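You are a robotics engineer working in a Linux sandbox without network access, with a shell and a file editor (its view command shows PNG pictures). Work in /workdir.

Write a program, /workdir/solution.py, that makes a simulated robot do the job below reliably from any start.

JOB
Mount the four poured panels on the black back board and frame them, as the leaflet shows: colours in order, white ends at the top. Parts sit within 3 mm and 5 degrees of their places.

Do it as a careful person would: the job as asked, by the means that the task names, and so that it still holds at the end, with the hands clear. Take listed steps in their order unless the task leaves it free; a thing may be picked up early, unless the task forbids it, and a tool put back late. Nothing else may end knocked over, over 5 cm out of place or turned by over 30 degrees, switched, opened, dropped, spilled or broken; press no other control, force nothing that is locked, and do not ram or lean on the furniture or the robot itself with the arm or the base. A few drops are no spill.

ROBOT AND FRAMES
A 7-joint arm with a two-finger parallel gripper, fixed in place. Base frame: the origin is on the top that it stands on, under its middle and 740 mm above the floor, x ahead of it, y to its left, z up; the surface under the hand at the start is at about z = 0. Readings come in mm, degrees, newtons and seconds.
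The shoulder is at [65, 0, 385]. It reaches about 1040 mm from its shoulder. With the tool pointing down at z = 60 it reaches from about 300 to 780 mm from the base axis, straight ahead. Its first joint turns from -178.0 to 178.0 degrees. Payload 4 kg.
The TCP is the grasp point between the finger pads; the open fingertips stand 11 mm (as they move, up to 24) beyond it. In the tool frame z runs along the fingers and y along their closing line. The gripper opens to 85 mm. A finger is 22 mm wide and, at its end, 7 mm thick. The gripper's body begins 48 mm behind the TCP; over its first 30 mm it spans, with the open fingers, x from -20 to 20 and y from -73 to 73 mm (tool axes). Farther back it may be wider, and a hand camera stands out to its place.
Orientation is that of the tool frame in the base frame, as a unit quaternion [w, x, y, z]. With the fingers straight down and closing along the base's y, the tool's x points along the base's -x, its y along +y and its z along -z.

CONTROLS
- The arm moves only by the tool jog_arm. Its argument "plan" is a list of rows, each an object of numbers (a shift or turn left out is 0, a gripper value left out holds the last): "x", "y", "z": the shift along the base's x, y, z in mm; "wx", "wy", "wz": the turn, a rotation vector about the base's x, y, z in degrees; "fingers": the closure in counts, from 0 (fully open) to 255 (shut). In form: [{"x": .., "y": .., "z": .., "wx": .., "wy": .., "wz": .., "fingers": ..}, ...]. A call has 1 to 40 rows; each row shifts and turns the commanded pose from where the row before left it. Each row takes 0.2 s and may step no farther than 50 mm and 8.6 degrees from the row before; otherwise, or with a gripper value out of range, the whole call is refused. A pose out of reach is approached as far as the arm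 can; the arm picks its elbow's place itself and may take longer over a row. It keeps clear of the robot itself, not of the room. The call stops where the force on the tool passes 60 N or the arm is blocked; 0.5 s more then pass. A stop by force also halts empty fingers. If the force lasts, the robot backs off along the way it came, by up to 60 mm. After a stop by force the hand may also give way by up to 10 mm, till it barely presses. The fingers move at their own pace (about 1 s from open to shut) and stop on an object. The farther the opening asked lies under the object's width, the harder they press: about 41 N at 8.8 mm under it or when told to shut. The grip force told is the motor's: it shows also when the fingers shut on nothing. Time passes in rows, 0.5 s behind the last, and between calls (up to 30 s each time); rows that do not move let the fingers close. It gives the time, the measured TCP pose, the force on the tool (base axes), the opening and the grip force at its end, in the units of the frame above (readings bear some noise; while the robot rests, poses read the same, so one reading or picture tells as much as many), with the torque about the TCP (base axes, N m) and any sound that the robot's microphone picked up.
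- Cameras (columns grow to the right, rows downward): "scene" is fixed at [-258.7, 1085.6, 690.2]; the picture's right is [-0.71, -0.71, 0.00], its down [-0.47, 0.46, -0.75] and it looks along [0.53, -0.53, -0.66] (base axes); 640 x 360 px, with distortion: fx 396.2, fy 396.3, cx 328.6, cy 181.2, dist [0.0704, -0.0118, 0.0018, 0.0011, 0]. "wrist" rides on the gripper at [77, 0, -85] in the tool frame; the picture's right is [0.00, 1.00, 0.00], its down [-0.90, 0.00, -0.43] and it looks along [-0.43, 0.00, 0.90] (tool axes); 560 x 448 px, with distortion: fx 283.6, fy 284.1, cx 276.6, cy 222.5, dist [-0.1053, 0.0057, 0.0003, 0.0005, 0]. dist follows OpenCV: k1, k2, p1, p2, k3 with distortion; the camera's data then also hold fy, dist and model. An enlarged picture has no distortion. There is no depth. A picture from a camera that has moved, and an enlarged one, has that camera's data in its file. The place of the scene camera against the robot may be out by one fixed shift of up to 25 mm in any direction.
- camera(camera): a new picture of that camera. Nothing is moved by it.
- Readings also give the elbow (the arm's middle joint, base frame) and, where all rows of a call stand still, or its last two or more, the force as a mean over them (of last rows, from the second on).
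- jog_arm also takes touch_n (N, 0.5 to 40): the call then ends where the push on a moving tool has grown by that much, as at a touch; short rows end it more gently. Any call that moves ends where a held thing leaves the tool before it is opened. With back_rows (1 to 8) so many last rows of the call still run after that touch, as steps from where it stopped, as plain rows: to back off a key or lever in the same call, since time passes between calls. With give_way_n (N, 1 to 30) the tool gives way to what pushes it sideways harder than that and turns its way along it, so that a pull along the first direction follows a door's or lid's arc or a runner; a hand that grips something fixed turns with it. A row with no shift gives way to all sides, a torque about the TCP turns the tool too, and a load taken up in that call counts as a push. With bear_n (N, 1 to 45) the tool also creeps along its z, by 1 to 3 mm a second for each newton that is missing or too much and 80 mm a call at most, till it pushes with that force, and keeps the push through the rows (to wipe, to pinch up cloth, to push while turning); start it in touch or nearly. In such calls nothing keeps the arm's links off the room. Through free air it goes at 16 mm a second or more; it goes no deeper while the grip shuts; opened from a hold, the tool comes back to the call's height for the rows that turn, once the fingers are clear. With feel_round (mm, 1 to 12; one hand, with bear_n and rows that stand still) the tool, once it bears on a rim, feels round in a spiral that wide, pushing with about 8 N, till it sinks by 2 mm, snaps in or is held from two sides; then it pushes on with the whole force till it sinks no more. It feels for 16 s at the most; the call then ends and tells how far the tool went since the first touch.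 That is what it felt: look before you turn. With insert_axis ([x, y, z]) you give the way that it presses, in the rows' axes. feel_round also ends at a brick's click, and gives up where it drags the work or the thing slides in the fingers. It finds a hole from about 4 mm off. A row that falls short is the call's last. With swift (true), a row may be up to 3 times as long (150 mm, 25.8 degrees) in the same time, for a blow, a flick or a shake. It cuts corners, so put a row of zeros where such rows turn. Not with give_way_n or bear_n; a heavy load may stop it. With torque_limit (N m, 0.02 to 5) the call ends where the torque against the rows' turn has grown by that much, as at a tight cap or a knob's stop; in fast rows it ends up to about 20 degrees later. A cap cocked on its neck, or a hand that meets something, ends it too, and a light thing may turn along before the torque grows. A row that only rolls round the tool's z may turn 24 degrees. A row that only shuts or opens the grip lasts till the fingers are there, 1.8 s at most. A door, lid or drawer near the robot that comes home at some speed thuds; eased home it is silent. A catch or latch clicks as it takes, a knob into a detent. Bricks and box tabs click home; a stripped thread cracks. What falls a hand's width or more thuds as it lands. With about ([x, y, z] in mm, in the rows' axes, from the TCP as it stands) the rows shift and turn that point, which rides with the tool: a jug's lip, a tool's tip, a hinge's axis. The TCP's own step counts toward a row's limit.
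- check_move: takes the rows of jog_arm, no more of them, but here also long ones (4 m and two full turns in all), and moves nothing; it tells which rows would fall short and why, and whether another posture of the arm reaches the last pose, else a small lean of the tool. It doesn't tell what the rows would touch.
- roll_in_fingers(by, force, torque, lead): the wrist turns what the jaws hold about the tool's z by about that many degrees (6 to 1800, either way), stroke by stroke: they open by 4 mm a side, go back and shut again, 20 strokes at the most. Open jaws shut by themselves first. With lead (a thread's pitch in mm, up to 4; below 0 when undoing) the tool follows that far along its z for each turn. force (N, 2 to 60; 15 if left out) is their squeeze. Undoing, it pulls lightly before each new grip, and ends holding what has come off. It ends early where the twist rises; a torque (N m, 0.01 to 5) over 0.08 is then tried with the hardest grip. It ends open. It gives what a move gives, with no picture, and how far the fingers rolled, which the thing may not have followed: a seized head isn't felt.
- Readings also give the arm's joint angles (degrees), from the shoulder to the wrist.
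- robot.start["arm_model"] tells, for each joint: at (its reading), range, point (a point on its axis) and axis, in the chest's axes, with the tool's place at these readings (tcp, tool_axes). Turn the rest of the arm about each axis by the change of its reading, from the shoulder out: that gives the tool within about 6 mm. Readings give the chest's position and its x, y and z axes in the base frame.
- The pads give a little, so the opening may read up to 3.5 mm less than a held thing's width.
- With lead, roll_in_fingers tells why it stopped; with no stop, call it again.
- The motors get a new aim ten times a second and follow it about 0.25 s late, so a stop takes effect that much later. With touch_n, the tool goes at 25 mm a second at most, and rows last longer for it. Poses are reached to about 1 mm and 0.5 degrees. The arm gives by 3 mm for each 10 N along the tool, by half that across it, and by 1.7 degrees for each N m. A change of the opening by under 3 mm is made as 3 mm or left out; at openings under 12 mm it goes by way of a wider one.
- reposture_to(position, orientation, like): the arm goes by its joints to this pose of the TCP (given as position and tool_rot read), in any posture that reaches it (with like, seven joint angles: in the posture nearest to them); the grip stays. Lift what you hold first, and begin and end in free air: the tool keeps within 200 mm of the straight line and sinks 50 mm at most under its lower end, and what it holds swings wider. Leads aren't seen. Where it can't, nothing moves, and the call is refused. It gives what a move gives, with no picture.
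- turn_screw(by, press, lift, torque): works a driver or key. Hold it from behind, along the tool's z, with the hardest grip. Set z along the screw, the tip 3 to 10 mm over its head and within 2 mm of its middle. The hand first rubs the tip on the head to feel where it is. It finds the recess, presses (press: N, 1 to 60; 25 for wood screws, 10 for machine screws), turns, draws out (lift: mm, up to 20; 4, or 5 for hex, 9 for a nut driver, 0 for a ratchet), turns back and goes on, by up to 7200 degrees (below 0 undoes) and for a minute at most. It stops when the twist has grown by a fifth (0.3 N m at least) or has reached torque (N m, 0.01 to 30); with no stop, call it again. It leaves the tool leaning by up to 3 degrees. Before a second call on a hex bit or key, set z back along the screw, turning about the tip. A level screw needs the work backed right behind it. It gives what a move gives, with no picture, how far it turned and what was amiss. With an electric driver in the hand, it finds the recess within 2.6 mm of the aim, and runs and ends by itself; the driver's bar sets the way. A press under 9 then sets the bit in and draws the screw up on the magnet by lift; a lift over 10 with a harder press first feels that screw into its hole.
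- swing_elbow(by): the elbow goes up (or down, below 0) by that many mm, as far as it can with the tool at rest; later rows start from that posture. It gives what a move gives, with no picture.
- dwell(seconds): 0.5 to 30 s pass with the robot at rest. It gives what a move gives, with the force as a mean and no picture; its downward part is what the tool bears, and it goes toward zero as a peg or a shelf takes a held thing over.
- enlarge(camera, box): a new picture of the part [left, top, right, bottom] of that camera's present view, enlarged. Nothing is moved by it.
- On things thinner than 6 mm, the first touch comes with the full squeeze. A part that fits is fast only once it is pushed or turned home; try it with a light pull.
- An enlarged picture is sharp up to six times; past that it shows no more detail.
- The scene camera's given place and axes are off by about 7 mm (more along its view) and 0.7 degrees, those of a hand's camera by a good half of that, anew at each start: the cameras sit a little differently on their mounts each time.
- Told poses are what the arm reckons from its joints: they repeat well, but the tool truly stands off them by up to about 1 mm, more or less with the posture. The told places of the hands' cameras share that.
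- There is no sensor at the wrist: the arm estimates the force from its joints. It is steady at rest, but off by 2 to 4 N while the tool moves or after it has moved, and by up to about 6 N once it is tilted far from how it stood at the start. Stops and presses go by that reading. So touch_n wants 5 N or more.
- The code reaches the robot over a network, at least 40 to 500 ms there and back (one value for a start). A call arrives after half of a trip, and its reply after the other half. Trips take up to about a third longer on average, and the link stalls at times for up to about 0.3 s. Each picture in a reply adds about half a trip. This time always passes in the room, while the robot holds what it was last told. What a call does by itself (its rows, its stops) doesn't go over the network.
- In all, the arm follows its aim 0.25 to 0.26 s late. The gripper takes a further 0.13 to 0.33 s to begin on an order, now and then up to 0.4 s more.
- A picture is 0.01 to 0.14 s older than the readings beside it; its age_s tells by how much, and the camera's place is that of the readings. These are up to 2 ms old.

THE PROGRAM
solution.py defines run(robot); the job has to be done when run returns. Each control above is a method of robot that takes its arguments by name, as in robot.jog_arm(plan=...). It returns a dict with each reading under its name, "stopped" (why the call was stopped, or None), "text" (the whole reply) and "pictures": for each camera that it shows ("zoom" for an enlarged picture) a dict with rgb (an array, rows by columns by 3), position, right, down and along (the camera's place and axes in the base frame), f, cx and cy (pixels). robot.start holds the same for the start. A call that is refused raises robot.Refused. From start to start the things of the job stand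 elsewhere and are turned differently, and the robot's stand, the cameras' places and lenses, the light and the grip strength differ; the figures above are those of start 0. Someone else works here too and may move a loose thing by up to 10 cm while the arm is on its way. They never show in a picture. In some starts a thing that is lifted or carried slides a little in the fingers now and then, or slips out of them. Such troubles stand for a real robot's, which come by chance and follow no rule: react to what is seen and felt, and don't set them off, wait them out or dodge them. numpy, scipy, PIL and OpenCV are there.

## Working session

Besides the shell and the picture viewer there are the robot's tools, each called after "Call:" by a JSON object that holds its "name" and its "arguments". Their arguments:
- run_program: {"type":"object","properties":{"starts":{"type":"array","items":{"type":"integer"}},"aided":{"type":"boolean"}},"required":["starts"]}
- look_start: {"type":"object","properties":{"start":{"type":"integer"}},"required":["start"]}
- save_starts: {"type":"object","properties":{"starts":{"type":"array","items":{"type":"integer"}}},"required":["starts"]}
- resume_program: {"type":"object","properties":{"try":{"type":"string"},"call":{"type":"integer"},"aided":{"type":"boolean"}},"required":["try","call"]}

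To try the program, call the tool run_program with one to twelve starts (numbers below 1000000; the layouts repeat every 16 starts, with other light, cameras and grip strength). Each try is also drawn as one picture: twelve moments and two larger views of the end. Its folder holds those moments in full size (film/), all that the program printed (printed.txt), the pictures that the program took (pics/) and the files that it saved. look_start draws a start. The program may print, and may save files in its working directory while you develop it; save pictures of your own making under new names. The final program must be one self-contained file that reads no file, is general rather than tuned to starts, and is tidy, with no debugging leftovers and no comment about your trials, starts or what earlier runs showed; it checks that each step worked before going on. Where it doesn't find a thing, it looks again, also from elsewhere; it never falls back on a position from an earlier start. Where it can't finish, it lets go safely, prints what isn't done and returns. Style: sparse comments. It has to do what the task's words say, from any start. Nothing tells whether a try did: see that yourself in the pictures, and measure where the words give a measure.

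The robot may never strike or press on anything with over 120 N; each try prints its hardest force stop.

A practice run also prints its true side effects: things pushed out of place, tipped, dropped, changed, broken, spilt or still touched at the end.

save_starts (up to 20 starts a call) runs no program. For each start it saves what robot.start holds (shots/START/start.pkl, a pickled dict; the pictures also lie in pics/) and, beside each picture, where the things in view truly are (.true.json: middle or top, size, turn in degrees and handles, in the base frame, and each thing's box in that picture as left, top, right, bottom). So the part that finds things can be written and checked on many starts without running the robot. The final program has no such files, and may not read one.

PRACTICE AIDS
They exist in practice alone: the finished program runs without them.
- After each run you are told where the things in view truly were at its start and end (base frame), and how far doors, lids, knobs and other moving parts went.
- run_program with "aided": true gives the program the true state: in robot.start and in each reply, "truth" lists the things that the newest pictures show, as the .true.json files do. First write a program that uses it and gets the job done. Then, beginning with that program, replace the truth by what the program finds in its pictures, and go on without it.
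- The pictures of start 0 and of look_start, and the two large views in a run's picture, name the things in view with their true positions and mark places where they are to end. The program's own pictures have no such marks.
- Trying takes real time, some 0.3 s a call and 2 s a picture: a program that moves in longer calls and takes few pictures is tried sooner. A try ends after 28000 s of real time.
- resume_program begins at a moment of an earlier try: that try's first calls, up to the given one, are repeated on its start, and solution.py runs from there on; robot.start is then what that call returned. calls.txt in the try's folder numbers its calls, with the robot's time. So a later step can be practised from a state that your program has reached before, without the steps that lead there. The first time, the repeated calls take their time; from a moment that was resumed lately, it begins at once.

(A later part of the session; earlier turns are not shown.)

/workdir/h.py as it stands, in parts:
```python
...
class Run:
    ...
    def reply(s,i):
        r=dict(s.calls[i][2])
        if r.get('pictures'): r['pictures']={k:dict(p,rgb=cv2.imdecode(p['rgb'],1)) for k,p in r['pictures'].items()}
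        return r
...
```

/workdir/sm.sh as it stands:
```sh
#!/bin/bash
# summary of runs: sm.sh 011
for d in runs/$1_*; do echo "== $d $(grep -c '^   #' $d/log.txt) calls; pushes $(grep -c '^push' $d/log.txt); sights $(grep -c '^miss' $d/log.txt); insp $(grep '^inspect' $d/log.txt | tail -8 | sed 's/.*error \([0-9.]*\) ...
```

Call:
{"name": "run_program", "arguments": {"starts": [0,1,3,4,5,6,8,11]}}

```text
start 0: the program ran to its end; ended at 435 s after 336 calls; force stops 0; side effects: none; picture: runs/011_start0/film.png
truly, at the start (base frame, mm): black back board middle [287.0, 504.0, 10.0], turned -82.0 degrees; long oak rail middle [664.0, 516.0, 20.0], turned -79.0 degrees; long oak rail middle [558.0, 495.0, 20.0], turned -79.0 degrees; short oak rail middle [611.0, 506.0, 20.0], turned 101.0 degrees; short oak rail middle [482.0, 507.0, 20.0], turned -61.0 degrees; teal poured panel middle [-25.0, 420.0, 17.0], turned 0.0 degrees; purple poured panel middle [89.0, 650.0, 17.0], turned 69.0 degrees; pink poured panel middle [-69.0, 635.0, 17.0], turned 131.0 degrees; gold poured panel middle [54.0, 427.0, 17.0], turned 10.0 degrees; panel board middle [25.0, 500.0, 5.0], turned 180.0 degrees; clean stir stick middle [-211.0, 246.0, 99.0], turned 80.0 degrees; clean stir stick middle [-243.0, 273.0, 99.0], turned -159.0 degrees; clean stir stick middle [-251.0, 231.0, 99.0], turned -42.0 degrees; stick pot middle [-235.0, 250.0, 65.0], turned -90.0 degrees; pump collar middle [-235.0, 100.0, 199.0], turned -90.0 degrees; medium pump middle [-252.0, 100.0, 237.0], slid to -0.0 (shut 0.0, open 18.0)
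truly, at the end (base frame, mm): black back board middle [286.0, 505.0, 10.0], turned -82.0 degrees; long oak rail middle [200.0, 493.0, 22.0], turned -82.0 degrees; long oak rail middle [372.0, 518.0, 22.0], turned 98.0 degrees; short oak rail middle [303.0, 379.0, 22.0], turned 8.0 degrees; short oak rail middle [268.0, 631.0, 22.0], turned -172.0 degrees; teal poured panel middle [274.0, 588.0, 19.0], turned -82.0 degrees; purple poured panel middle [283.0, 533.0, 19.0], turned -82.0 degrees; pink poured panel middle [290.0, 478.0, 19.0], turned -82.0 degrees; gold poured panel middle [298.0, 423.0, 19.0], turned -82.0 degrees; picture leaflet middle [406.0, 177.0, 133.0], turned 172.0 degrees; rail board middle [584.0, 500.0, 5.0], turned -169.0 degrees; panel board middle [25.0, 500.0, 5.0], turned 180.0 degrees
truly, parts that move: medium pump slides from 0 (shut) to 18 (open) mm: -0 at the start, -0 to -0 on the way, -0 at the end; gold bottle lid turns from 0 (shut) to 150 (open) degrees: 0 at the start, 0 to 0 on the way, 0 at the end; berry bottle lid turns from 0 (shut) to 150 (open) degrees: 0 at the start, 0 to 0 on the way, 0 at the end
mounted 8

start 1: the program ran to its end; ended at 551 s after 336 calls; force stops 0; side effects: none; picture: runs/011_start1/film.png
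truly, at the start (base frame, mm): black back board middle [305.0, 527.0, 10.0], turned 178.0 degrees; long oak rail middle [680.0, 517.0, 20.0], turned -90.0 degrees; long oak rail middle [551.0, 489.0, 20.0], turned 89.0 degrees; short oak rail middle [625.0, 501.0, 20.0], turned 87.0 degrees; short oak rail middle [501.0, 530.0, 20.0], turned 88.0 degrees; teal poured panel middle [-55.0, 443.0, 17.0], turned 98.0 degrees; purple poured panel middle [88.0, 672.0, 14.0], turned -86.0 degrees; pink poured panel middle [-64.0, 577.0, 17.0], turned -8.0 degrees; gold poured panel middle [79.0, 398.0, 17.0], turned 15.0 degrees; panel board middle [29.0, 501.0, 5.0], turned 179.0 degrees; clean stir stick middle [-211.0, 246.0, 99.0], turned 80.0 degrees; clean stir stick middle [-243.0, 273.0, 99.0], turned -159.0 degrees; clean stir stick middle [-251.0, 231.0, 99.0], turned -42.0 degrees; stick pot middle [-235.0, 250.0, 65.0], turned -90.0 degrees; pump collar middle [-235.0, 100.0, 199.0], turned -90.0 degrees; medium pump middle [-252.0, 100.0, 237.0], slid to -0.0 (shut 0.0, open 18.0)
truly, at the end (base frame, mm): black back board middle [306.0, 527.0, 10.0], turned 178.0 degrees; long oak rail middle [310.0, 614.0, 22.0], turned 178.0 degrees; long oak rail middle [304.0, 439.0, 22.0], turned -2.0 degrees; short oak rail middle [180.0, 531.0, 22.0], turned -92.0 degrees; short oak rail middle [433.0, 522.0, 22.0], turned 88.0 degrees; teal poured panel middle [390.0, 523.0, 19.0], turned 178.0 degrees; purple poured panel middle [334.0, 525.0, 19.0], turned 178.0 degrees; pink poured panel middle [278.0, 528.0, 19.0], turned 178.0 degrees; gold poured panel middle [223.0, 529.0, 19.0], turned 178.0 degrees; panel board middle [29.0, 501.0, 5.0], turned 179.0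 degrees; picture leaflet middle [405.0, 185.0, 133.0], turned -178.0 degrees; rail board middle [599.0, 517.0, 5.0], turned 180.0 degrees
truly, parts that move: medium pump slides from 0 (shut) to 18 (open) mm: -0 at the start, -0 to -0 on the way, -0 at the end; gold bottle lid turns from 0 (shut) to 150 (open) degrees: 0 at the start, 0 to 0 on the way, 0 at the end; berry bottle lid turns from 0 (shut) to 150 (open) degrees: 0 at the start, 0 to 0 on the way, 0 at the end
mounted 8

start 3: the program ran to its end; ended at 596 s after 387 calls; force stops 0; side effects: none; picture: runs/011_start3/film.png
truly, at the start (base frame, mm): black back board middle [405.0, 350.0, 10.0], turned 166.0 degrees; long oak rail middle [398.0, -15.0, 20.0], turned 177.0 degrees; long oak rail middle [383.0, 86.0, 20.0], turned 178.0 degrees; short oak rail middle [381.0, 32.0, 20.0], turned -2.0 degrees; short oak rail middle [389.0, 162.0, 20.0], turned 159.0 degrees; teal poured panel middle [320.0, 675.0, 17.0], turned -90.0 degrees; purple poured panel middle [480.0, 575.0, 17.0], turned 90.0 degrees; pink poured panel middle [520.0, 711.0, 17.0], turned 32.0 degrees; gold poured panel middle [320.0, 575.0, 17.0], turned 90.0 degrees; rail board middle [382.0, 59.0, 5.0], turned 88.0 degrees; picture leaflet middle [95.0, 371.0, 133.0], turned 90.0 degrees; panel board middle [400.0, 625.0, 5.0], turned 90.0 degrees
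truly, at the end (base frame, mm): black back board middle [405.0, 350.0, 10.0], turned 166.0 degrees; long oak rail middle [398.0, -15.0, 20.0], turned 177.0 degrees; long oak rail middle [383.0, 86.0, 20.0], turned 178.0 degrees; short oak rail middle [402.0, 579.0, 20.0], turned 48.0 degrees; short oak rail middle [389.0, 162.0, 20.0], turned 159.0 degrees; teal poured panel middle [320.0, 675.0, 17.0], turned -90.0 degrees; purple poured panel middle [433.0, 343.0, 19.0], turned 166.0 degrees; pink poured panel middle [378.0, 357.0, 19.0], turned 166.0 degrees; gold poured panel middle [324.0, 371.0, 19.0], turned 166.0 degrees; picture leaflet middle [95.0, 371.0, 133.0], turned 90.0 degrees; rail board middle [382.0, 59.0, 5.0], turned 88.0 degrees; panel board middle [400.0, 625.0, 5.0], turned 90.0 degrees
truly, parts that move: gold bottle lid turns from 0 (shut) to 150 (open) degrees: 0 at the start, 0 to 0 on the way, 0 at the end; berry bottle lid turns from 0 (shut) to 150 (open) degrees: 0 at the start, 0 to 0 on the way, 0 at the end; violet bottle lid turns from 0 (shut) to 150 (open) degrees: 0 at the start, 0 to 0 on the way, 0 at the end; medium pump slides from 0 (shut) to 18 (open) mm: -0 at the start, -0 to -0 on the way, -0 at the end
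mounted 3

start 4: the program ran to its end; ended at 390 s after 324 calls; force stops 0; side effects: none; picture: runs/011_start4/film.png
truly, at the start (base frame, mm): black back board middle [503.0, 280.0, 10.0], turned -95.0 degrees; long oak rail middle [500.0, -76.0, 20.0], turned 180.0 degrees; long oak rail middle [500.0, 32.0, 20.0], turned 180.0 degrees; short oak rail middle [500.0, -22.0, 20.0], turned 0.0 degrees; short oak rail middle [502.0, 94.0, 20.0], turned -4.0 degrees; teal poured panel middle [424.0, 657.0, 17.0], turned -9.0 degrees; purple poured panel middle [574.0, 513.0, 17.0], turned 86.0 degrees; pink poured panel middle [543.0, 611.0, 17.0], turned 61.0 degrees; gold poured panel middle [409.0, 504.0, 17.0], turned -119.0 degrees; picture leaflet middle [195.0, 328.0, 133.0], turned 97.0 degrees
truly, at the end (base frame, mm): black back board middle [502.0, 278.0, 10.0], turned -95.0 degrees; long oak rail middle [589.0, 271.0, 22.0], turned 85.0 degrees; long oak rail middle [416.0, 286.0, 22.0], turned -95.0 degrees; short oak rail middle [491.0, 152.0, 22.0], turned -5.0 degrees; short oak rail middle [514.0, 405.0, 22.0], turned 175.0 degrees; teal poured panel middle [495.0, 195.0, 19.0], turned 85.0 degrees; purple poured panel middle [500.0, 250.0, 19.0], turned 85.0 degrees; pink poured panel middle [505.0, 306.0, 19.0], turned 85.0 degrees; gold poured panel middle [509.0, 362.0, 19.0], turned 85.0 degrees; picture leaflet middle [134.0, 335.0, 133.0], turned 112.0 degrees; panel board middle [498.0, 568.0, 5.0], turned 86.0 degrees; rail board middle [500.0, 5.0, 5.0], turned 90.0 degrees
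truly, parts that move: medium pump slides from 0 (shut) to 18 (open) mm: -0 at the start, -0 to -0 on the way, -0 at the end
mounted 8

start 5: the program ran to its end; ended at 371 s after 306 calls; force stops 0; side effects: none; picture: runs/011_start5/film.png
truly, at the start (base frame, mm): black back board middle [474.0, 213.0, 10.0], turned -2.0 degrees; long oak rail middle [500.0, -126.0, 20.0], turned 180.0 degrees; long oak rail middle [500.0, -18.0, 20.0], turned 180.0 degrees; short oak rail middle [500.0, -72.0, 20.0], turned 0.0 degrees; short oak rail middle [500.0, 58.0, 20.0], turned 9.0 degrees; teal poured panel middle [411.0, 567.0, 17.0], turned -85.0 degrees; purple poured panel middle [651.0, 464.0, 17.0], turned -161.0 degrees; pink poured panel middle [556.0, 596.0, 17.0], turned 70.0 degrees; gold poured panel middle [411.0, 405.0, 17.0], turned -32.0 degrees; picture leaflet middle [196.0, 311.0, 133.0], turned 93.0 degrees; panel board middle [495.0, 524.0, 5.0], turned 95.0 degrees; clean stir stick middle [246.0, 761.0, 99.0], turned -10.0 degrees; clean stir stick middle [273.0, 793.0, 99.0], turned 111.0 degrees; stick pot middle [250.0, 785.0, 65.0], turned 180.0 degrees; clean stir stick middle [231.0, 801.0, 99.0], turned -132.0 degrees
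truly, at the end (base frame, mm): black back board middle [475.0, 213.0, 10.0], turned -2.0 degrees; long oak rail middle [479.0, 300.0, 22.0], turned 178.0 degrees; long oak rail middle [472.0, 125.0, 22.0], turned -2.0 degrees; short oak rail middle [348.0, 217.0, 22.0], turned -92.0 degrees; short oak rail middle [602.0, 208.0, 22.0], turned 88.0 degrees; teal poured panel middle [559.0, 210.0, 19.0], turned 178.0 degrees; purple poured panel middle [503.0, 212.0, 19.0], turned 178.0 degrees; pink poured panel middle [447.0, 214.0, 19.0], turned 178.0 degrees; gold poured panel middle [392.0, 216.0, 19.0], turned 178.0 degrees; picture leaflet middle [196.0, 311.0, 133.0], turned 93.0 degrees; rail board middle [500.0, -45.0, 5.0], turned 90.0 degrees; panel board middle [495.0, 524.0, 5.0], turned 95.0 degrees
truly, parts that move: gold bottle lid turns from 0 (shut) to 150 (open) degrees: 0 at the start, 0 to 0 on the way, 0 at the end; berry bottle lid turns from 0 (shut) to 150 (open) degrees: 0 at the start, 0 to 0 on the way, 0 at the end
mounted 7

start 6: the program ran to its end; ended at 441 s after 346 calls; force stops 0; side effects: none; picture: runs/011_start6/film.png
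truly, at the start (base frame, mm): black back board middle [492.0, 202.0, 10.0], turned -148.0 degrees; long oak rail middle [805.0, -27.0, 20.0], turned -151.0 degrees; long oak rail middle [671.0, 36.0, 20.0], turned -132.0 degrees; short oak rail middle [711.0, -1.0, 20.0], turned 48.0 degrees; short oak rail middle [631.0, 72.0, 20.0], turned -132.0 degrees; teal poured panel middle [166.0, 391.0, 17.0], turned -14.0 degrees; purple poured panel middle [444.0, 422.0, 17.0], turned -33.0 degrees; pink poured panel middle [312.0, 548.0, 17.0], turned -22.0 degrees; gold poured panel middle [292.0, 317.0, 17.0], turned 141.0 degrees; picture leaflet middle [367.0, -112.0, 133.0], turned 146.0 degrees; rail board middle [691.0, 17.0, 5.0], turned 138.0 degrees
truly, at the end (base frame, mm): black back board middle [492.0, 202.0, 10.0], turned -148.0 degrees; long oak rail middle [446.0, 276.0, 22.0], turned -148.0 degrees; long oak rail middle [538.0, 129.0, 22.0], turned 32.0 degrees; short oak rail middle [385.0, 135.0, 22.0], turned -58.0 degrees; short oak rail middle [599.0, 271.0, 22.0], turned 122.0 degrees; teal poured panel middle [563.0, 247.0, 19.0], turned -148.0 degrees; purple poured panel middle [516.0, 217.0, 19.0], turned -148.0 degrees; pink poured panel middle [469.0, 188.0, 19.0], turned -148.0 degrees; gold poured panel middle [421.0, 158.0, 19.0], turned -148.0 degrees; picture leaflet middle [367.0, -112.0, 133.0], turned 146.0 degrees; rail board middle [690.0, 22.0, 5.0], turned 139.0 degrees; panel board middle [304.0, 410.0, 5.0], turned 141.0 degrees
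truly, parts that move: gold bottle lid turns from 0 (shut) to 150 (open) degrees: 0 at the start, 0 to 0 on the way, 0 at the end; berry bottle lid turns from 0 (shut) to 150 (open) degrees: 0 at the start, 0 to 0 on the way, 0 at the end
mounted 8

start 8: the program ran to its end; ended at 474 s after 318 calls; force stops 0; side effects: none; picture: runs/011_start8/film.png
truly, at the start (base frame, mm): black back board middle [311.0, 447.0, 10.0], turned -175.0 degrees; long oak rail middle [676.0, 500.0, 20.0], turned -90.0 degrees; long oak rail middle [568.0, 500.0, 20.0], turned -90.0 degrees; short oak rail middle [622.0, 500.0, 20.0], turned 90.0 degrees; short oak rail middle [496.0, 494.0, 20.0], turned -90.0 degrees; teal poured panel middle [-23.0, 419.0, 17.0], turned 2.0 degrees; purple poured panel middle [112.0, 636.0, 17.0], turned 66.0 degrees; pink poured panel middle [-44.0, 563.0, 17.0], turned 108.0 degrees; gold poured panel middle [47.0, 420.0, 17.0], turned 5.0 degrees; panel board middle [24.0, 501.0, 5.0], turned -178.0 degrees; picture leaflet middle [402.0, 203.0, 133.0], turned 175.0 degrees; rail board middle [595.0, 500.0, 5.0], turned 180.0 degrees
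truly, at the end (base frame, mm): black back board middle [313.0, 450.0, 10.0], turned -174.0 degrees; long oak rail middle [304.0, 537.0, 22.0], turned -174.0 degrees; long oak rail middle [321.0, 363.0, 22.0], turned 6.0 degrees; short oak rail middle [187.0, 438.0, 22.0], turned -84.0 degrees; short oak rail middle [439.0, 463.0, 22.0], turned 96.0 degrees; teal poured panel middle [396.0, 458.0, 19.0], turned -174.0 degrees; purple poured panel middle [341.0, 452.0, 19.0], turned -174.0 degrees; pink poured panel middle [285.0, 447.0, 19.0], turned -174.0 degrees; gold poured panel middle [229.0, 441.0, 19.0], turned -174.0 degrees; picture leaflet middle [402.0, 203.0, 133.0], turned 175.0 degrees; panel board middle [24.0, 501.0, 5.0], turned -178.0 degrees; rail board middle [595.0, 500.0, 5.0], turned 180.0 degrees
truly, parts that move: medium pump slides from 0 (shut) to 18 (open) mm: -0 at the start, -0 to -0 on the way, -0 at the end; gold bottle lid turns from 0 (shut) to 150 (open) degrees: 0 at the start, 0 to 0 on the way, 0 at the end; berry bottle lid turns from 0 (shut) to 150 (open) degrees: 0 at the start, 0 to 0 on the way, 0 at the end
mounted 8

start 11: the program ran to its end; ended at 336 s after 275 calls; force stops 0; side effects: none; picture: runs/011_start11/film.png
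truly, at the start (base frame, mm): black back board middle [444.0, 294.0, 10.0], turned 93.0 degrees; long oak rail middle [449.0, -76.0, 20.0], turned 178.0 degrees; long oak rail middle [485.0, 30.0, 20.0], turned -171.0 degrees; short oak rail middle [450.0, -22.0, 20.0], turned -2.0 degrees; short oak rail middle [453.0, 86.0, 20.0], turned 178.0 degrees; teal poured panel middle [361.0, 640.0, 17.0], turned 85.0 degrees; purple poured panel middle [585.0, 513.0, 17.0], turned 178.0 degrees; pink poured panel middle [530.0, 686.0, 17.0], turned -88.0 degrees; gold poured panel middle [376.0, 496.0, 17.0], turned -98.0 degrees; picture leaflet middle [139.0, 413.0, 133.0], turned 97.0 degrees; pump collar middle [50.0, 835.0, 199.0], turned 180.0 degrees; medium pump middle [50.0, 852.0, 237.0], slid to -0.0 (shut 0.0, open 18.0)
truly, at the end (base frame, mm): black back board middle [444.0, 292.0, 10.0], turned 93.0 degrees; long oak rail middle [357.0, 287.0, 22.0], turned -87.0 degrees; long oak rail middle [531.0, 296.0, 22.0], turned 93.0 degrees; short oak rail middle [451.0, 165.0, 22.0], turned 3.0 degrees; short oak rail middle [438.0, 419.0, 22.0], turned -177.0 degrees; teal poured panel middle [448.0, 208.0, 19.0], turned 93.0 degrees; purple poured panel middle [445.0, 264.0, 19.0], turned 93.0 degrees; pink poured panel middle [443.0, 319.0, 19.0], turned 93.0 degrees; gold poured panel middle [440.0, 376.0, 19.0], turned 93.0 degrees; picture leaflet middle [139.0, 413.0, 133.0], turned 97.0 degrees; panel board middle [450.0, 575.0, 5.0], turned 90.0 degrees; rail board middle [451.0, 5.0, 5.0], turned 88.0 degrees
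truly, parts that move: medium pump slides from 0 (shut) to 18 (open) mm: -0 at the start, -0 to -0 on the way, -0 at the end; gold bottle lid turns from 0 (shut) to 150 (open) degrees: 0 at the start, 0 to 0 on the way, 0 at the end; berry bottle lid turns from 0 (shut) to 150 (open) degrees: 0 at the start, 0 to 0 on the way, 0 at the end; violet bottle lid turns from 0 (shut) to 150 (open) degrees: 0 at the start, 0 to 0 on the way, 0 at the end
mounted 8
```

```bash
cd /workdir; ./sm.sh 011 130 22
```

```text
== runs/011_start0 336 calls; pushes 12; sights 34; insp 0.7 0.8 0.5 1.2 2.2 2.5 1.7 1.5 
   teal: TROUBLE stopped in row 6: the held thing left the tool; the commanded pose is now the measured one
   purple: push 6 True height 8.5
   pink: TROUBLE stopped in row 10: the held thing left the tool; the commanded pose is now the measured one
   pink: set_down cost 2 [ 73.41 574.91  17.  ] 150.00
   pink: TROUBLE the part has been moved
   long: grasp False (0.00, 0.00, 20.00, -10.00, 0.00, 2.50) opening 33.80 cost 41 slack 4 roll 69 margin 4
   long: set_down cost 27 [567.37 467.09  20.  ] 102.00
   short: push 6 True height 9.8
   short: push 9 True height 9.9
== runs/011_start1 336 calls; pushes 9; sights 25; insp 1.3 0.3 1.4 1.6 2.1 2.6 1.5 1.2 
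   purple: grasp False (0.00, 0.00, 10.00, 8.00, 0.00, 2.50) opening 58.90 cost 38 slack 1 roll -87 margin 1
   purple: set_down cost 4 [ 65.5  617.41  17.  ] -0.00
   purple: TROUBLE the fingers did not close on the part
   gold: TROUBLE the part has been moved
   gold: TROUBLE the part has been moved
   long: grasp False (0.00, 0.00, 40.00, 0.00, 0.00, 2.50) opening 30.80 cost 31 slack 5 roll 64 margin 5
   long: set_down cost 44 [560.5  477.41  20.  ] 90.00
   long: push 6 True height 7.5
== runs/011_start11 275 calls; pushes 9; sights 27; insp 1.4 0.5 0.4 0.7 1.8 1.2 1.9 1.1 
   purple: push 6 True height 7.3
   pink: grasp False (0.00, 0.00, 40.00, 0.00, 10.00, 2.50) opening 65.50 cost 48 slack 2 roll -56 margin 2
   pink: set_down cost 10 [414.48 565.88  17.  ] -3.00
== runs/011_start3 387 calls; pushes 3; sights 4; insp 0.4 0.6 0.7 0.6 0.6 0.9 
   teal: TROUBLE the part has been moved
   teal: grasp False (0.00, 0.00, 10.00, 4.00, 0.00, 2.50) opening 57.70 cost 24 slack 3 roll -74 margin 3
   teal: TROUBLE the part has been moved
   teal: grasp False (0.00, 0.00, 10.00, 4.00, 0.00, 2.50) opening 57.70 cost 25 slack 3 roll -74 margin 3
   teal: TROUBLE the part has been moved
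   teal: grasp False (0.00, 0.00, 10.00, 4.00, 0.00, 2.50) opening 57.70 cost 26 slack 2 roll -74 margin 2
   teal: TROUBLE the part has been moved
   teal: grasp False (0.00, 0.00, 10.00, 4.00, 0.00, 2.50) opening 57.70 cost 26 slack 2 roll -74 margin 2
   teal: TROUBLE the part has been moved
   teal: grasp False (0.00, 0.00, 10.00, 4.00, 0.00, 2.50) opening 57.70 cost 24 slack 4 roll -74 margin 4
   teal: TROUBLE the part has been moved
   teal: grasp False (0.00, 0.00, 10.00, 4.00, 0.00, 2.50) opening 57.70 cost 24 slack 4 roll -74 margin 4
   teal: TROUBLE the part has been moved
   pink: grasp False (0.00, 0.00, 50.00, 0.00, -20.00, 2.50) opening 74.50 cost 65 slack 6 roll 57 margin 6
   pink: set_down cost 75 [460.18 580.52  17.  ] 120.00
   long: TROUBLE the part has been moved
   long: TROUBLE the part has been moved
   long: TROUBLE the part has been moved
   long: TROUBLE the part has been moved
   long: TROUBLE the part has been moved
   long: TROUBLE the part has been moved
   long: TROUBLE the part has been moved
== runs/011_start4 324 calls; pushes 8; sights 31; insp 0.9 0.3 0.6 0.5 1.9 1.3 1.3 1.7 
   pink: grasp False (180.00, 0.00, 30.00, 4.00, 20.00, 2.50) opening 75.70 cost 64 slack 5 roll -74 margin 5
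   pink: set_down cost 21 [496.7  535.04  17.  ] 132.00
   pink: grasp False (180.00, 0.00, 0.00, 4.00, 0.00, 2.50) opening 57.70 cost 20 slack 7 roll -82 margin 7
   pink: set_down cost 10 [418.9  579.17  17.  ] 147.00
== runs/011_start5 306 calls; pushes 10; sights 32; insp 2.0 1.1 1.1 1.0 1.7 2.0 4.1 1.5 
   teal: push 6 True height 7.5
   purple: grasp False (180.00, 0.00, 10.00, -8.00, 0.00, 2.50) opening 58.90 cost 32 slack 10 roll 75 margin 10
   purple: set_down cost 7 [515.37 495.26  17.  ] -72.00
   pink: grasp False (180.00, 0.00, 20.00, 8.00, 0.00, 2.50) opening 58.90 cost 39 slack 2 roll -80 margin 2
   pink: set_down cost 6 [494.35 514.19  17.  ] 153.00
   short: push 6 True height 7.2
== runs/011_start6 346 calls; pushes 9; sights 29; insp 0.3 0.3 0.4 1.3 1.3 2.7 2.3 2.6 
   teal: TROUBLE stopped in row 18: the held thing left the tool; the commanded pose is now the measured one
   teal: set_down cost 22 [312.93 427.5   17.  ] 6.00
   long: TROUBLE the fingers met something
   long: grasp False (0.00, 90.00, 0.00, 0.00, 0.00, 2.50) opening 23.80 cost 41 slack 38 roll 37 margin 38
   long: set_down cost 3 [657.58  36.1   20.  ] 48.00
   long: TROUBLE the part has been moved
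   long: TROUBLE stopped in row 5: the held thing left the tool; the commanded pose is now the measured one
   short: push 6 True height 7.0
== runs/011_start8 318 calls; pushes 12; sights 29; insp 1.1 0.7 0.8 1.2 1.9 1.0 1.6 1.7 
   gold: push 6 True height 8.9
   gold: push 9 True height 8.8
   gold: push 6 True height 9.0
   gold: push 9 True height 8.6
   long: grasp False (0.00, 0.00, 40.00, 0.00, 0.00, 2.50) opening 30.80 cost 31 slack 17 roll 64 margin 17
   long: TROUBLE the part has been moved
   long: grasp False (0.00, 0.00, 40.00, 0.00, 0.00, 2.50) opening 30.80 cost 31 slack 17 roll 64 margin 17
   long: set_down cost 28 [551.87 467.67  20.  ] 90.00
   short: TROUBLE the back board has been moved
   short: set_down cost 5 [531.87 447.67  20.  ] -75.00
```

```bash
cd /workdir; cut -c1-190 runs/011_start3/log.txt | grep -E '^(cal|board|leaflet)'; cut -c1-190 runs/011_start3/log.txt | sed -n '/===== teal/,$p' | head -14;  cut -c1-190 runs/011_start3/log.txt | sed -n '/===== long/,$p' | head -14; grep -h '^hover' runs/011_*/log.txt | awk '{print $(NF-1), $NF}' | tr '\n' ';'
```

```text
leaflet 0.31 [165.6  347.97] -0.00 trays ([377.68  49.36], [387.6  603.97])
cal view 0.97 0.98
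cal view 0.97 0.98
cal view 0.98 0.98
cal view 0.97 0.98
cal error 0.15
leaflet 0.31 [178.18 364.52] -0.00 trays ([385.18  60.52], [400.18 620.52])
board [405.18 350.52] 163.35 mount [-0.53  2.07 -6.48  0.1   0.12  1.93] grey (-0.01, -0.03)
===== teal
   #19 jog 1  t 30.60 [381.3, 587.1, 301.6] F [0.3, -1.7, -2.1] w 85.30 0.00 J [65, 51, 12, 45, -10, 78, 5] Ez 645  
travel room 29 (0.00, 0.00, (0, 1))
   #20 jog 5  t 32.40 [303.2, 635.7, 199.8] F [0.8, 0.1, -1.8] w 85.30 0.00 J [73, 58, 11, 50, -11, 67, 5] Ez 607  
   #21 camera wrist
stock ((teal, 0.90, [319. 674.  16.]), (teal, 0.40, [270. 676.  15.]), (purple, 0.86, [479. 564.  10.]), (purple, 0.55, [526. 559.   4.]), (pink, 0.52, [542. 672.  11.]), (pink, 0.81, [523. 
   #22 enlarge (188, 87, 360, 205)
find teal grade 0.90 [319.69 674.09  16.69] yaw -2.9 slope 3.8
grasp True (180.00, 0.00, -15.00, 0.00, 0.00, 3.00) opening 56.50 cost 33 slack 1 roll 102 margin 1
travel room -4 (0.00, 0.00, (0, 0.55))
   #23 jog 29  t 40.60 [314.1, 675.2, 121.5] F [0.7, 0.5, -1.7] w 85.30 0.10 J [75, 72, 2, 35, 13, 70, 98] Ez 514  
   #24 jog 1  t 42.10 [314.1, 675.1, 121.4] F [0.6, 0.3, -2.1] w 56.40 0.10 J [75, 72, 2, 35, 13, 70, 98] Ez 514  
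   #25 camera wrist
hover [-0.11 -1.9  -0.72  0.61 -0.05 -0.05] share 0.33 0.88
===== long
   #171 jog 1  t 274.40 [281.3, 309.8, 192.0] F [1.3, -1.7, -0.8] w 84.80 0.10 J [64, 28, 13, 116, -10, 36, 10] Ez 756  
travel room 87 (0.00, 0.00, (0, 1))
   #172 jog 8  t 276.70 [365.7, 82.0, 271.1] F [1.2, 1.2, -1.4] w 84.80 0.00 J [39, 12, 29, 121, -8, 47, 10] Ez 794  
   #173 camera wrist
stock ((long, 0.83, [394. -14.  21.]), (long, 0.74, [383.  88.  24.]), (long, 0.34, [368.  32.  12.]), (long, 0.50, [365.  89.  25.]), (long, 0.45, [397.  86.  21.]), (short, 0.76, [381.  33
   #174 enlarge (223, 2, 329, 255)
find long grade 0.78 [381.37  87.08  23.48] yaw -4.1 slope 2.9
grasp True (0.00, 35.00, 0.00, 0.00, 0.00, 3.00) opening 30.80 cost 15 slack 84 roll -20 margin 84
travel room 83 (0.00, 0.00, (0, 1))
   #175 jog 5  t 280.10 [415.5, 88.0, 126.3] F [-0.2, -0.4, -2.3] w 84.80 0.00 J [32, 36, 22, 124, -29, 22, 9] Ez 721  
   #176 jog 1  t 281.90 [415.4, 88.1, 126.4] F [-0.1, -0.5, -2.0] w 30.80 0.00 J [32, 36, 22, 124, -29, 22, 9] Ez 721  
   #177 camera wrist
hover [-0.98  1.8   6.07  8.32 -3.88  0.45] share 0.76 0.15
0.93 0.92;0.85 0.91;0.90 0.90;0.86 0.86;0.39 0.92;0.87 0.89;0.88 0.84;0.76 0.77;0.74 0.52;0.76 0.66;0.74 0.71;0.72 0.74;0.90 0.88;0.84 0.86;0.87 0.86;0.78 0.83;0.93 0.90;0.27 0.86;0.31 0.82;0.61 0.80;0.86 0.81;0.83 0.83;0.84 0.88;0.81 0.82;0.84 0.83;0.96 0.91;0.85 0.91;0.94 0.94;0.84 0.91;0.84 0.84;0.87 0.86;0.88 0.85;0.87 0.82;0.88 0.83;0.33 0.88;0.43 0.82;0.35 0.82;0.41 0.81;0.42 0.88;0.37 0.82;0.43 0.76;0.79 0.73;0.50 0.51;0.81 0.84;0.79 0.70;0.76 0.15;0.79 0.21;0.35 0.47;0.47 0.41;0.76 0.31;0.65 0.29;0.64 0.30;0.43 0.49;0.34 0.49;0.35 0.51;0.56 0.42;0.40 0.47;0.53 0.37;0.37 0.42;0.68 0.52;0.66 0.31;0.67 0.29;0.69 0.30;0.67 0.32;0.67 0.27;0.20 0.46;0.69 0.22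;0.66 0.29;0.21 0.67;0.66 0.40;0.24 0.55;0.22 0.41;0.82 0.24;0.93 0.94;0.87 0.91;0.91 0.95;0.92 0.94;0.92 0.91;0.93 0.89;0.85 0.86;0.85 0.85;0.86 0.80;0.85 0.75;0.95 0.89;0.93 0.91;0.91 0.86;0.89 0.95;0.93 0.90;0.90 0.90;0.86 0.86;0.85 0.85;0.81 0.84;0.84 0.88;0.80 0.90;0.95 0.88;0.94 0.90;0.86 0.90;0.88 0.85;0.83 0.76;0.80 0.81;0.73 0.41;0.74 0.62;0.83 0.66;0.82 0.80;0.75 0.76;0.87 0.79;0.54 0.87;0.90 0.90;0.86 0.88;0.59 0.82;0.69 0.85;0.81 0.45;0.86 0.53;0.83 0.77;0.68 0.83;0.84 0.71;0.80 0.81;
```

```bash
cd /workdir; for s in 0 1 3 4 5 6 8 11; do echo "$s $(grep -E '^cal error' runs/011_start$s/log.txt) $(grep -E '^board' runs/011_start$s/log.txt)"; done; grep -A1 -E '^travel' runs/011_start3/log.txt | grep '#' | head -4 | cut -c1-120
```

```text
0 cal error 0.09 board [288.41 504.91] -81.18 mount [-0.37  3.    4.03 -0.36 -0.01 -0.77] grey (0.05, 0.07)
1 cal error 0.07 board [305.5  527.41] 178.02 mount [ 4.23  0.9  -8.22 -0.33 -0.19 -0.17] grey (0.02, 0.02)
3 cal error 0.15 board [405.18 350.52] 163.35 mount [-0.53  2.07 -6.48  0.1   0.12  1.93] grey (-0.01, -0.03)
4 cal error 0.07 board [503.32 279.35] 85.30 mount [-3.64 -0.35 -1.97 -0.07  0.56  0.07] grey (-0.01, -0.00)
5 cal error 0.06 board [475.1  212.77] 177.97 mount [-2.86 -2.1  -6.14  0.   -0.39  0.06] grey (-0.05, -0.03)
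6 cal error 0.08 board [489.63 200.77] -148.02 mount [ 1.4   1.88 -4.92 -0.18 -0.17  0.19] grey (0.07, 0.02)
8 cal error 0.10 board [311.87 447.67] -176.23 mount [ 2.2   0.06 -7.44  0.12 -0.6   0.72] grey (0.01, 0.05)
11 cal error 0.09 board [445.29 293.89] 93.22 mount [-3.68  0.24 -1.42 -0.04 -0.09 -0.38] grey (0.03, 0.03)
   #3 jog 6  t 4.50 [403.0, 326.1, 289.4] F [0.6, -0.7, -1.4] w 85.30 0.10 J [40, 28, -3, 91, 2, 60, 99] Ez 753  
   #6 jog 14  t 9.00 [388.6, 331.9, 240.2] F [0.9, 0.0, 0.7] w 85.30 0.10 J [59, 32, 22, 97, -14, 53, 13] Ez 738  
   #9 jog 13  t 13.40 [379.4, 373.8, 181.4] F [0.7, -0.1, -2.2] w 85.30 0.00 J [74, 44, 41, 95, -35, 53, -63] Ez 681  
   #12 jog 13  t 17.80 [380.1, 327.8, 151.1] F [0.5, -0.4, -1.2] w 85.30 0.00 J [56, 39, 16, 103, -16, 38, 15] Ez 707  
```

```bash
cd /workdir; f() { cut -c1-${3:-150} runs/011_start$1/log.txt | awk -v k="$2" '/^=====/{n++} n==k' | grep -vE 'camera|enlarge|^travel'; }; f 8 4 | sed -n '/^hold/,$p' | head -44 | sed 's/ J \[.*Ez [0-9]*//'; echo; f 8 8 | grep -B7 -A3 TROUBLE| sed 's/ J \[.*Ez [0-9]*//'
```

```text
hold 0.90 0 1 [ 0.59  0.52 -0.02 -0.    0.02 -0.37] grip [ 0.59 -0.52 17.54]
   #112 jog 24  t 165.10 [228.0, 443.2, 71.4] F [-2.3, -0.8, 0.6] w 42.00 22.10  
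hold 0.98 0 1 [-0.89 -0.71  0.09  0.   -0.02  0.11] grip [-0.31  0.18 17.45]
fit_board [ 0.21  0.4   1.1  -0.    0.07 -0.01] share 0.94 pegs 0.87 n 125
   #114 jog 2  t 166.50 [229.4, 441.3, 71.4] F [-1.1, 0.4, 0.2] w 42.00 22.30  
   #115 jog 6 {'touch_n': 8} t 168.40 [230.1, 440.6, 48.8] F [-1.2, -1.1, 2.6] w 42.00 22.60  
hold 1.00 0 1 [ 0.11  0.25  0.09  0.   -0.03 -0.15] grip [-0.2  -0.07 17.36]
fit_board [-0.15  0.07  1.26 -0.03  0.14  0.02] share 0.92 pegs 0.79 n 108
miss [-1.35  0.15  1.11 -0.83  0.18  1.14]
   #117 jog 2  t 169.90 [228.8, 440.4, 49.9] F [-0.4, -0.7, 2.0] w 42.00 22.90  
hold 1.00 0 1 [ 0.02 -0.31  0.07  0.   -0.02  0.01] grip [-0.18  0.25 17.29]
fit_board [ 0.24  0.11  1.18 -0.02  0.12 -0.01] share 0.92 pegs 0.80 n 105
miss [ 0.05  0.28 -0.12  0.54  0.31 -0.12]
   #119 jog 2  t 171.30 [229.3, 440.7, 49.5] F [-0.1, -0.6, 1.3] w 42.00 22.50  
hold 0.99 0 1 [-0.56  0.16  0.09  0.   -0.02 -0.07] grip [-0.74  0.09 17.19]
fit_board [-0.12 -0.38  1.21 -0.04  0.12 -0.01] share 0.92 pegs 0.80 n 106
miss [-0.16 -0.13  0.31 -0.37 -0.15  0.14]
   #121 jog 13 {'touch_n': 6} t 173.70 [229.1, 441.0, 45.1] F [-0.3, 0.4, 2.1] w 42.00 22.90 stopped in row 
push 6 True height 8.9
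   #122 jog 10 {'touch_n': 9} t 175.40 [229.0, 440.9, 45.0] F [-0.6, 0.7, 2.1] w 42.00 22.60 stopped in row 
push 9 True height 8.8
   #123 jog 3  t 176.70 [229.3, 440.3, 49.4] F [-0.3, 1.3, -1.2] w 42.00 22.00  
hold 1.00 0 1 [-0.19 -0.05  0.06  0.   -0.02 -0.08] grip [-0.94  0.13 17.13]
fit_board [ 0.    0.    1.2  -0.02  0.13  0.01] share 0.93 pegs 0.85 n 106
miss [-0.13  0.11  0.39 -0.22  0.1   0.11]
   #125 jog 13 {'touch_n': 6} t 178.80 [229.3, 441.0, 45.1] F [-0.6, 0.6, 1.8] w 42.00 23.20 stopped in row 
push 6 True height 9.0
   #126 jog 10 {'touch_n': 9} t 180.50 [229.3, 440.9, 44.7] F [-0.6, -0.3, -1.4] w 42.00 22.50 stopped in ro
push 9 True height 8.6
   #127 jog 3  t 181.80 [229.1, 440.7, 49.5] F [-1.7, -0.3, -1.9] w 42.00 22.80  
hold 1.00 0 1 [ 0.34  0.16  0.06  0.   -0.02 -0.04] grip [-0.6  -0.02 17.08]
fit_board [-0.17 -0.28  1.16 -0.02  0.12 -0.12] share 0.89 pegs 0.71 n 106
miss [ 0.14 -0.73  0.17 -0.07 -0.75 -0.03]
   #129 jog 2  t 183.20 [229.1, 440.6, 49.4] F [-1.6, -0.3, -1.9] w 42.00 22.50  
hold 1.00 0 1 [-0.09 -0.    0.05  0.   -0.02 -0.01] grip [-0.69 -0.02 17.03]
fit_board [-0.02 -0.02  1.11 -0.03  0.13 -0.01] share 0.92 pegs 0.78 n 106
miss [ 0.16 -0.69  0.18 -0.04 -0.71 -0.07]
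   #131 jog 2  t 184.70 [229.5, 439.3, 50.0] F [-1.9, 0.3, -0.8] w 42.00 22.80  
hold 1.00 0 1 [ 0.43 -0.24  0.02  0.   -0.01 -0.01] grip [-0.26  0.22 17.01]
fit_board [ 0.14  0.48  0.96 -0.02  0.13 -0.01] share 0.91 pegs 0.78 n 105
miss [ 0.07  0.52 -0.73 -0.13  0.51 -0.72]
   #133 jog 2  t 186.10 [229.0, 440.1, 49.4] F [-1.5, 0.0, -0.9] w 42.00 22.40  
hold 1.00 0 1 [ 0.11  0.19  0.02  0.   -0.01 -0.2 ] grip [-0.15  0.04 16.98]
fit_board [-0.05  0.07  1.06  0.    0.12 -0.16] share 0.93 pegs 0.85 n 107
```

```bash
cd /workdir; f() { cut -c1-${3:-170} runs/011_start$1/log.txt | awk -v k="$2" '/^=====/{n++} n==k' | grep -vE 'camera|enlarge|^travel'| sed 's/ J \[.*Ez [0-9]*//'; }; f 6 5 | head -16; echo ...;  f 6 5 | grep -E '^(find|grasp|hover|TROUB|hold|set_d|at gr)' | tail -n +4 | head -24;  echo; f 1 2 | grep -E '^(find|grasp|hover|TROUB|hold|set_d|at gr)|jog 1 ' | head -24; f 1 4 | grep -E '^(find|grasp|hover|TROUB)'
```

```text
===== long
   #150 jog 1  t 193.10 [402.6, 103.4, 192.5] F [-0.2, -0.4, 1.1] w 85.20 0.00  
   #151 jog 8  t 195.20 [650.0, 33.8, 271.3] F [0.0, -1.7, 1.3] w 85.20 0.10  
stock ((long, 0.50, [675.  36.  28.]), (long, 0.31, [709.  -2.  10.]), (long, 0.46, [634.   1.   8.]), (long, 0.33, [747. -61.  14.]), (long, 0.37, [617.  61.  14.]), (sh
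find long grade 0.75 [669.65  34.67  18.03] yaw 47.8 slope 6.1
grasp True (180.00, 35.00, 0.00, 0.00, 0.00, 5.50) opening 30.80 cost 25 slack 127 roll -136 margin 114
   #154 jog 19  t 201.00 [639.4, 15.5, 123.3] F [-0.2, -1.3, 2.0] w 85.20 0.10  
   #155 jog 1  t 202.70 [639.6, 15.3, 123.5] F [-0.2, -1.4, 1.8] w 31.20 0.00  
hover [-1.25  0.45  2.38  4.99 -2.68 -0.53] share 0.83 0.76
   #157 jog 4  t 204.30 [643.1, 10.3, 61.1] F [-0.1, -1.4, 0.8] w 31.20 0.20  
   #158 jog 6 {'touch_n': 8} t 205.70 [643.8, 9.1, 52.7] F [1.3, -0.4, 1.5] w 31.20 0.30 stopped in row 5: the force on the tool 
TROUBLE the fingers met something
   #159 jog 3  t 206.90 [643.3, 9.9, 109.6] F [-0.3, -1.8, 0.9] w 31.20 0.00  
   #160 jog 1  t 208.50 [643.2, 9.8, 109.6] F [-0.2, -2.0, 0.8] w 85.20 0.00  
   #161 jog 19  t 212.80 [648.9, 32.8, 270.5] F [0.3, -1.6, -1.7] w 85.20 0.10  
stock ((long, 0.31, [712.   2.  13.]), (long, 0.53, [640.  85. -17.]), (long, 0.34, [754. -56.  16.]), (long, 0.31, [618.  51.  -5.]), (long, 0.45, [683. -30.   5.]), (sh
...
TROUBLE the fingers met something
find long grade 0.36 [642.97  84.32  -6.57] yaw 39.2 slope 4.1
find long grade 0.77 [651.63  60.88  17.29] yaw 48.1 slope 3.5
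grasp False (0.00, 90.00, 0.00, 0.00, 0.00, 2.50) opening 23.80 cost 41 slack 38 roll 37 margin 38
hover [-1.75  1.65 -5.13  5.33  0.91  0.03] share 0.80 0.81
at grasp [ 0.55  1.37 -3.3  -0.33 -0.08  0.12]
hold 0.82 0 1 [ 3.66  0.24  3.88  0.13 -2.18 -0.03] grip [-88.78  -0.13  15.43]
set_down cost 3 [657.58  36.1   20.  ] 48.00
hold 0.82 0 1 [ 0.8  -0.21 -0.34 -0.26 -0.59 -0.01] grip [-87.98   0.09  15.75]
find long grade 0.66 [654.2   28.95  38.44] yaw 46.2 slope 16.3
grasp True (0.00, 35.00, 0.00, 0.00, 0.00, 3.00) opening 30.80 cost 44 slack 100 roll 51 margin 100
hover [-0.41 -0.3  -9.08 -0.22  4.69 -0.16] share 0.73 0.41
TROUBLE the part has been moved
find long grade 0.69 [654.08  29.14  35.88] yaw 46.3 slope 15.8
grasp True (0.00, 35.00, 0.00, 0.00, 0.00, 5.50) opening 30.80 cost 51 slack 100 roll 51 margin 100
hover [  1.51  -0.   -12.46  -0.21   8.34  -0.01] share 0.74 0.62
at grasp [ 0.19  0.44 -0.24  0.16 -0.27 -0.05]
TROUBLE stopped in row 5: the held thing left the tool; the commanded pose is now the measured one
find long grade 0.74 [659.05  37.77  18.56] yaw 47.3 slope 3.5
grasp True (180.00, 35.00, 0.00, 0.00, 0.00, 3.00) opening 30.80 cost 16 slack 127 roll -134 margin 100
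hover [ 0.44 -0.19  1.34 -0.07  0.58  0.06] share 0.83 0.66
at grasp [ 0.44  0.33 -0.31  0.2  -0.14 -0.19]
hold 0.82 0 1 [ 1.8  -0.35 -0.    0.    0.   -0.37] grip [-36.8   -0.35  16.55]
hold 0.91 0 1 [ 1.64 -0.15  0.01 -0.    0.02 -0.08] grip [-38.44  -0.51  16.54]

   #59 jog 1  t 95.00 [295.0, 454.4, 192.6] F [-1.8, 0.0, 0.1] w 85.10 0.00  
find purple grade 0.82 [ 87.99 672.13  17.84] yaw 3.2 slope 14.0
grasp False (0.00, 0.00, 10.00, 8.00, 0.00, 2.50) opening 58.90 cost 38 slack 1 roll -87 margin 1
   #68 jog 1  t 113.10 [84.6, 682.6, 125.5] F [1.2, -2.4, 1.1] w 59.20 0.10  
hover [ 0.17  0.49 -2.42  1.47 -2.7  -0.36] share 0.84 0.86
at grasp [-0.11  0.4  -0.42 -0.   -0.12 -0.08]
   #72 jog 1  t 119.20 [84.4, 673.4, 39.8] F [-1.1, -1.4, -0.5] w 42.90 24.20  
hold 0.90 0 1 [-0.75 -0.59 -2.47  0.43  1.97  0.52] grip [-1.31  0.87 26.94]
set_down cost 4 [ 65.5  617.41  17.  ] -0.00
hold 0.93 0 1 [ 0.02  0.36 -0.79  2.41  0.12  0.05] grip [-1.46  0.62 27.75]
   #80 jog 1  t 130.30 [61.1, 615.3, 44.0] F [-1.0, -0.6, 1.4] w 57.70 0.10  
   #82 jog 1  t 133.30 [61.1, 614.5, 109.9] F [-0.1, -1.7, -1.4] w 84.40 0.10  
find purple grade 0.87 [ 66.37 617.37  17.33] yaw -0.2 slope 5.6
grasp True (180.00, 0.00, 0.00, 0.00, 0.00, 3.00) opening 56.50 cost 14 slack 52 roll 90 margin 52
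   #87 jog 1  t 143.50 [66.5, 626.7, 119.1] F [-0.2, -1.3, 1.0] w 56.20 0.10  
hover [-0.13  0.46 -0.28  2.85  0.14 -0.15] share 0.87 0.86
at grasp [0.15 0.09 0.35 0.09 0.05 0.09]
   #91 jog 1  t 149.50 [66.1, 618.0, 34.4] F [0.0, 0.6, 1.5] w 0.00 19.90  
   #92 jog 1  t 151.30 [66.1, 618.0, 34.3] F [0.0, 0.6, 1.5] w 57.00 0.10  
TROUBLE the fingers did not close on the part
   #94 jog 1  t 154.60 [66.4, 618.1, 110.3] F [0.0, 0.5, -0.7] w 84.70 0.00  
find purple grade 0.83 [ 73.69 519.42  17.35] yaw -8.9 slope 0.5
grasp True (180.00, 0.00, 0.00, 0.00, 0.00, 3.00) opening 56.50 cost 13 slack 183 roll 83 margin 179
   #99 jog 1  t 164.20 [73.7, 519.1, 119.6] F [-0.8, -0.2, 0.2] w 57.00 0.10  
find gold grade 0.89 [ 79.32 398.53  15.68] yaw 104.6 slope 1.3
grasp True (180.00, 0.00, 0.00, 0.00, 0.00, 3.00) opening 56.50 cost 45 slack 126 roll -163 margin 67
hover [ 0.16  0.77  0.28 -3.01 -0.3   0.22] share 0.27 0.86
TROUBLE the part has been moved
find gold grade 0.89 [ 79.21 398.65  15.87] yaw 104.6 slope 1.2
grasp True (180.00, 0.00, 0.00, 0.00, 0.00, 3.00) opening 56.50 cost 45 slack 126 roll -163 margin 67
hover [ 0.24  0.59  0.14 -2.25  0.03  0.07] share 0.31 0.82
TROUBLE the part has been moved
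find gold grade 0.89 [ 79.11 398.35  15.98] yaw 104.6 slope 1.1
grasp True (180.00, 0.00, 0.00, 0.00, 0.00, 3.00) opening 56.50 cost 45 slack 126 roll -163 margin 67
hover [ 0.09  0.42  0.21 -0.39 -0.56  0.05] share 0.61 0.80
```

```bash
cd /workdir; cat > t.py <<'E'
from h import *
R=Run('011_start6')
idx=[i for i,c in enumerate(R.calls) if c[0]=='camera' and 150<i<215]; print(idx)
ims=[R.reply(i)['pictures']['wrist']['rgb'] for i in idx[:12]]
for i,m in zip(idx,ims): cv2.putText(m,str(i),(5,25),0,.8,(255,255,0),2)
ims=[cv2.resize(m[:380],None,fx=.75,fy=.75) for m in ims]
cv2.imwrite('t1.png',np.vstack([np.hstack(ims[k:k+4]) for k in (0,4,8)])[...,::-1])
E
python3 t.py; grep -h '^fit_board' runs/011_*/log.txt | sed 's/.*share //' | awk '$1<0.8{printf "%s/%s/%s ",$1,$3,$5}'; echo; for s in 0 5 6; do grep '^inspect' runs/011_start$s/log.txt | tail -4; done
```

```text
[152, 156, 162, 165, 167, 171, 177, 180, 187, 191, 194, 198, 207, 211]
0.67/0.48/112 0.72/0.00/77 0.71/0.00/76 0.72/0.00/74 0.72/0.00/74 0.76/0.50/236 0.77/0.00/81 0.78/0.00/83 0.78/0.00/83 0.79/0.00/80 0.78/0.00/83 0.79/0.00/77 0.77/0.00/85 0.77/0.00/81 0.76/0.00/223 0.76/0.00/219 0.71/0.00/280 0.79/0.00/276 0.15/0.13/93 0.79/0.00/241 0.78/0.32/127 0.78/0.00/284 0.79/0.00/89 0.79/0.00/87 0.74/0.51/236 0.77/0.00/234 0.78/0.00/276 0.50/0.09/104 0.77/0.00/290 0.78/0.00/275 
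inspect long [-0.46  0.57 -1.41  1.08  0.24  0.21] error 2.2 (0.91, 0.91, 0.91, 0.91)
inspect long [-0.82  1.14 -1.43  2.65  0.06 -0.17] error 2.5 (0.80, 0.80, 0.80, 0.80)
inspect short [ 0.91  0.3  -0.99  0.75 -0.29 -0.19] error 1.7 (0.85, 0.86, 0.85, 0.85)
inspect short [ 1.    0.43 -0.8   1.3   0.22  0.03] error 1.5 (0.76, 0.75, 0.79, 0.76)
inspect long [-0.07  0.56 -0.65  0.66  0.47  0.16] error 1.7 (0.92, 0.90, 0.92, 0.92)
inspect long [ 0.12  0.61 -1.16  0.2  -0.4  -0.15] error 2.0 (0.95, 0.95, 0.95, 0.95)
inspect short [ 2.54  0.44 -1.33  1.04 -1.79  0.08] error 4.1 (0.86, 0.89, 0.90, 0.90)
inspect short [ 0.99  0.71 -0.74  0.53 -0.04  0.1 ] error 1.5 (0.82, 0.83, 0.83, 0.85)
inspect long [-0.84  0.23 -0.54  0.97  0.1   0.16] error 1.3 (0.93, 0.93, 0.93, 0.92)
inspect long [-0.94  0.85 -1.43  1.88 -0.3  -0.35] error 2.7 (0.90, 0.90, 0.90, 0.89)
inspect short [-0.21  0.6  -1.72  0.95  0.5  -0.11] error 2.3 (0.90, 0.89, 0.85, 0.84)
inspect short [ 1.86  0.53 -1.18  0.22 -0.45 -0.01] error 2.6 (0.81, 0.80, 0.81, 0.81)
```

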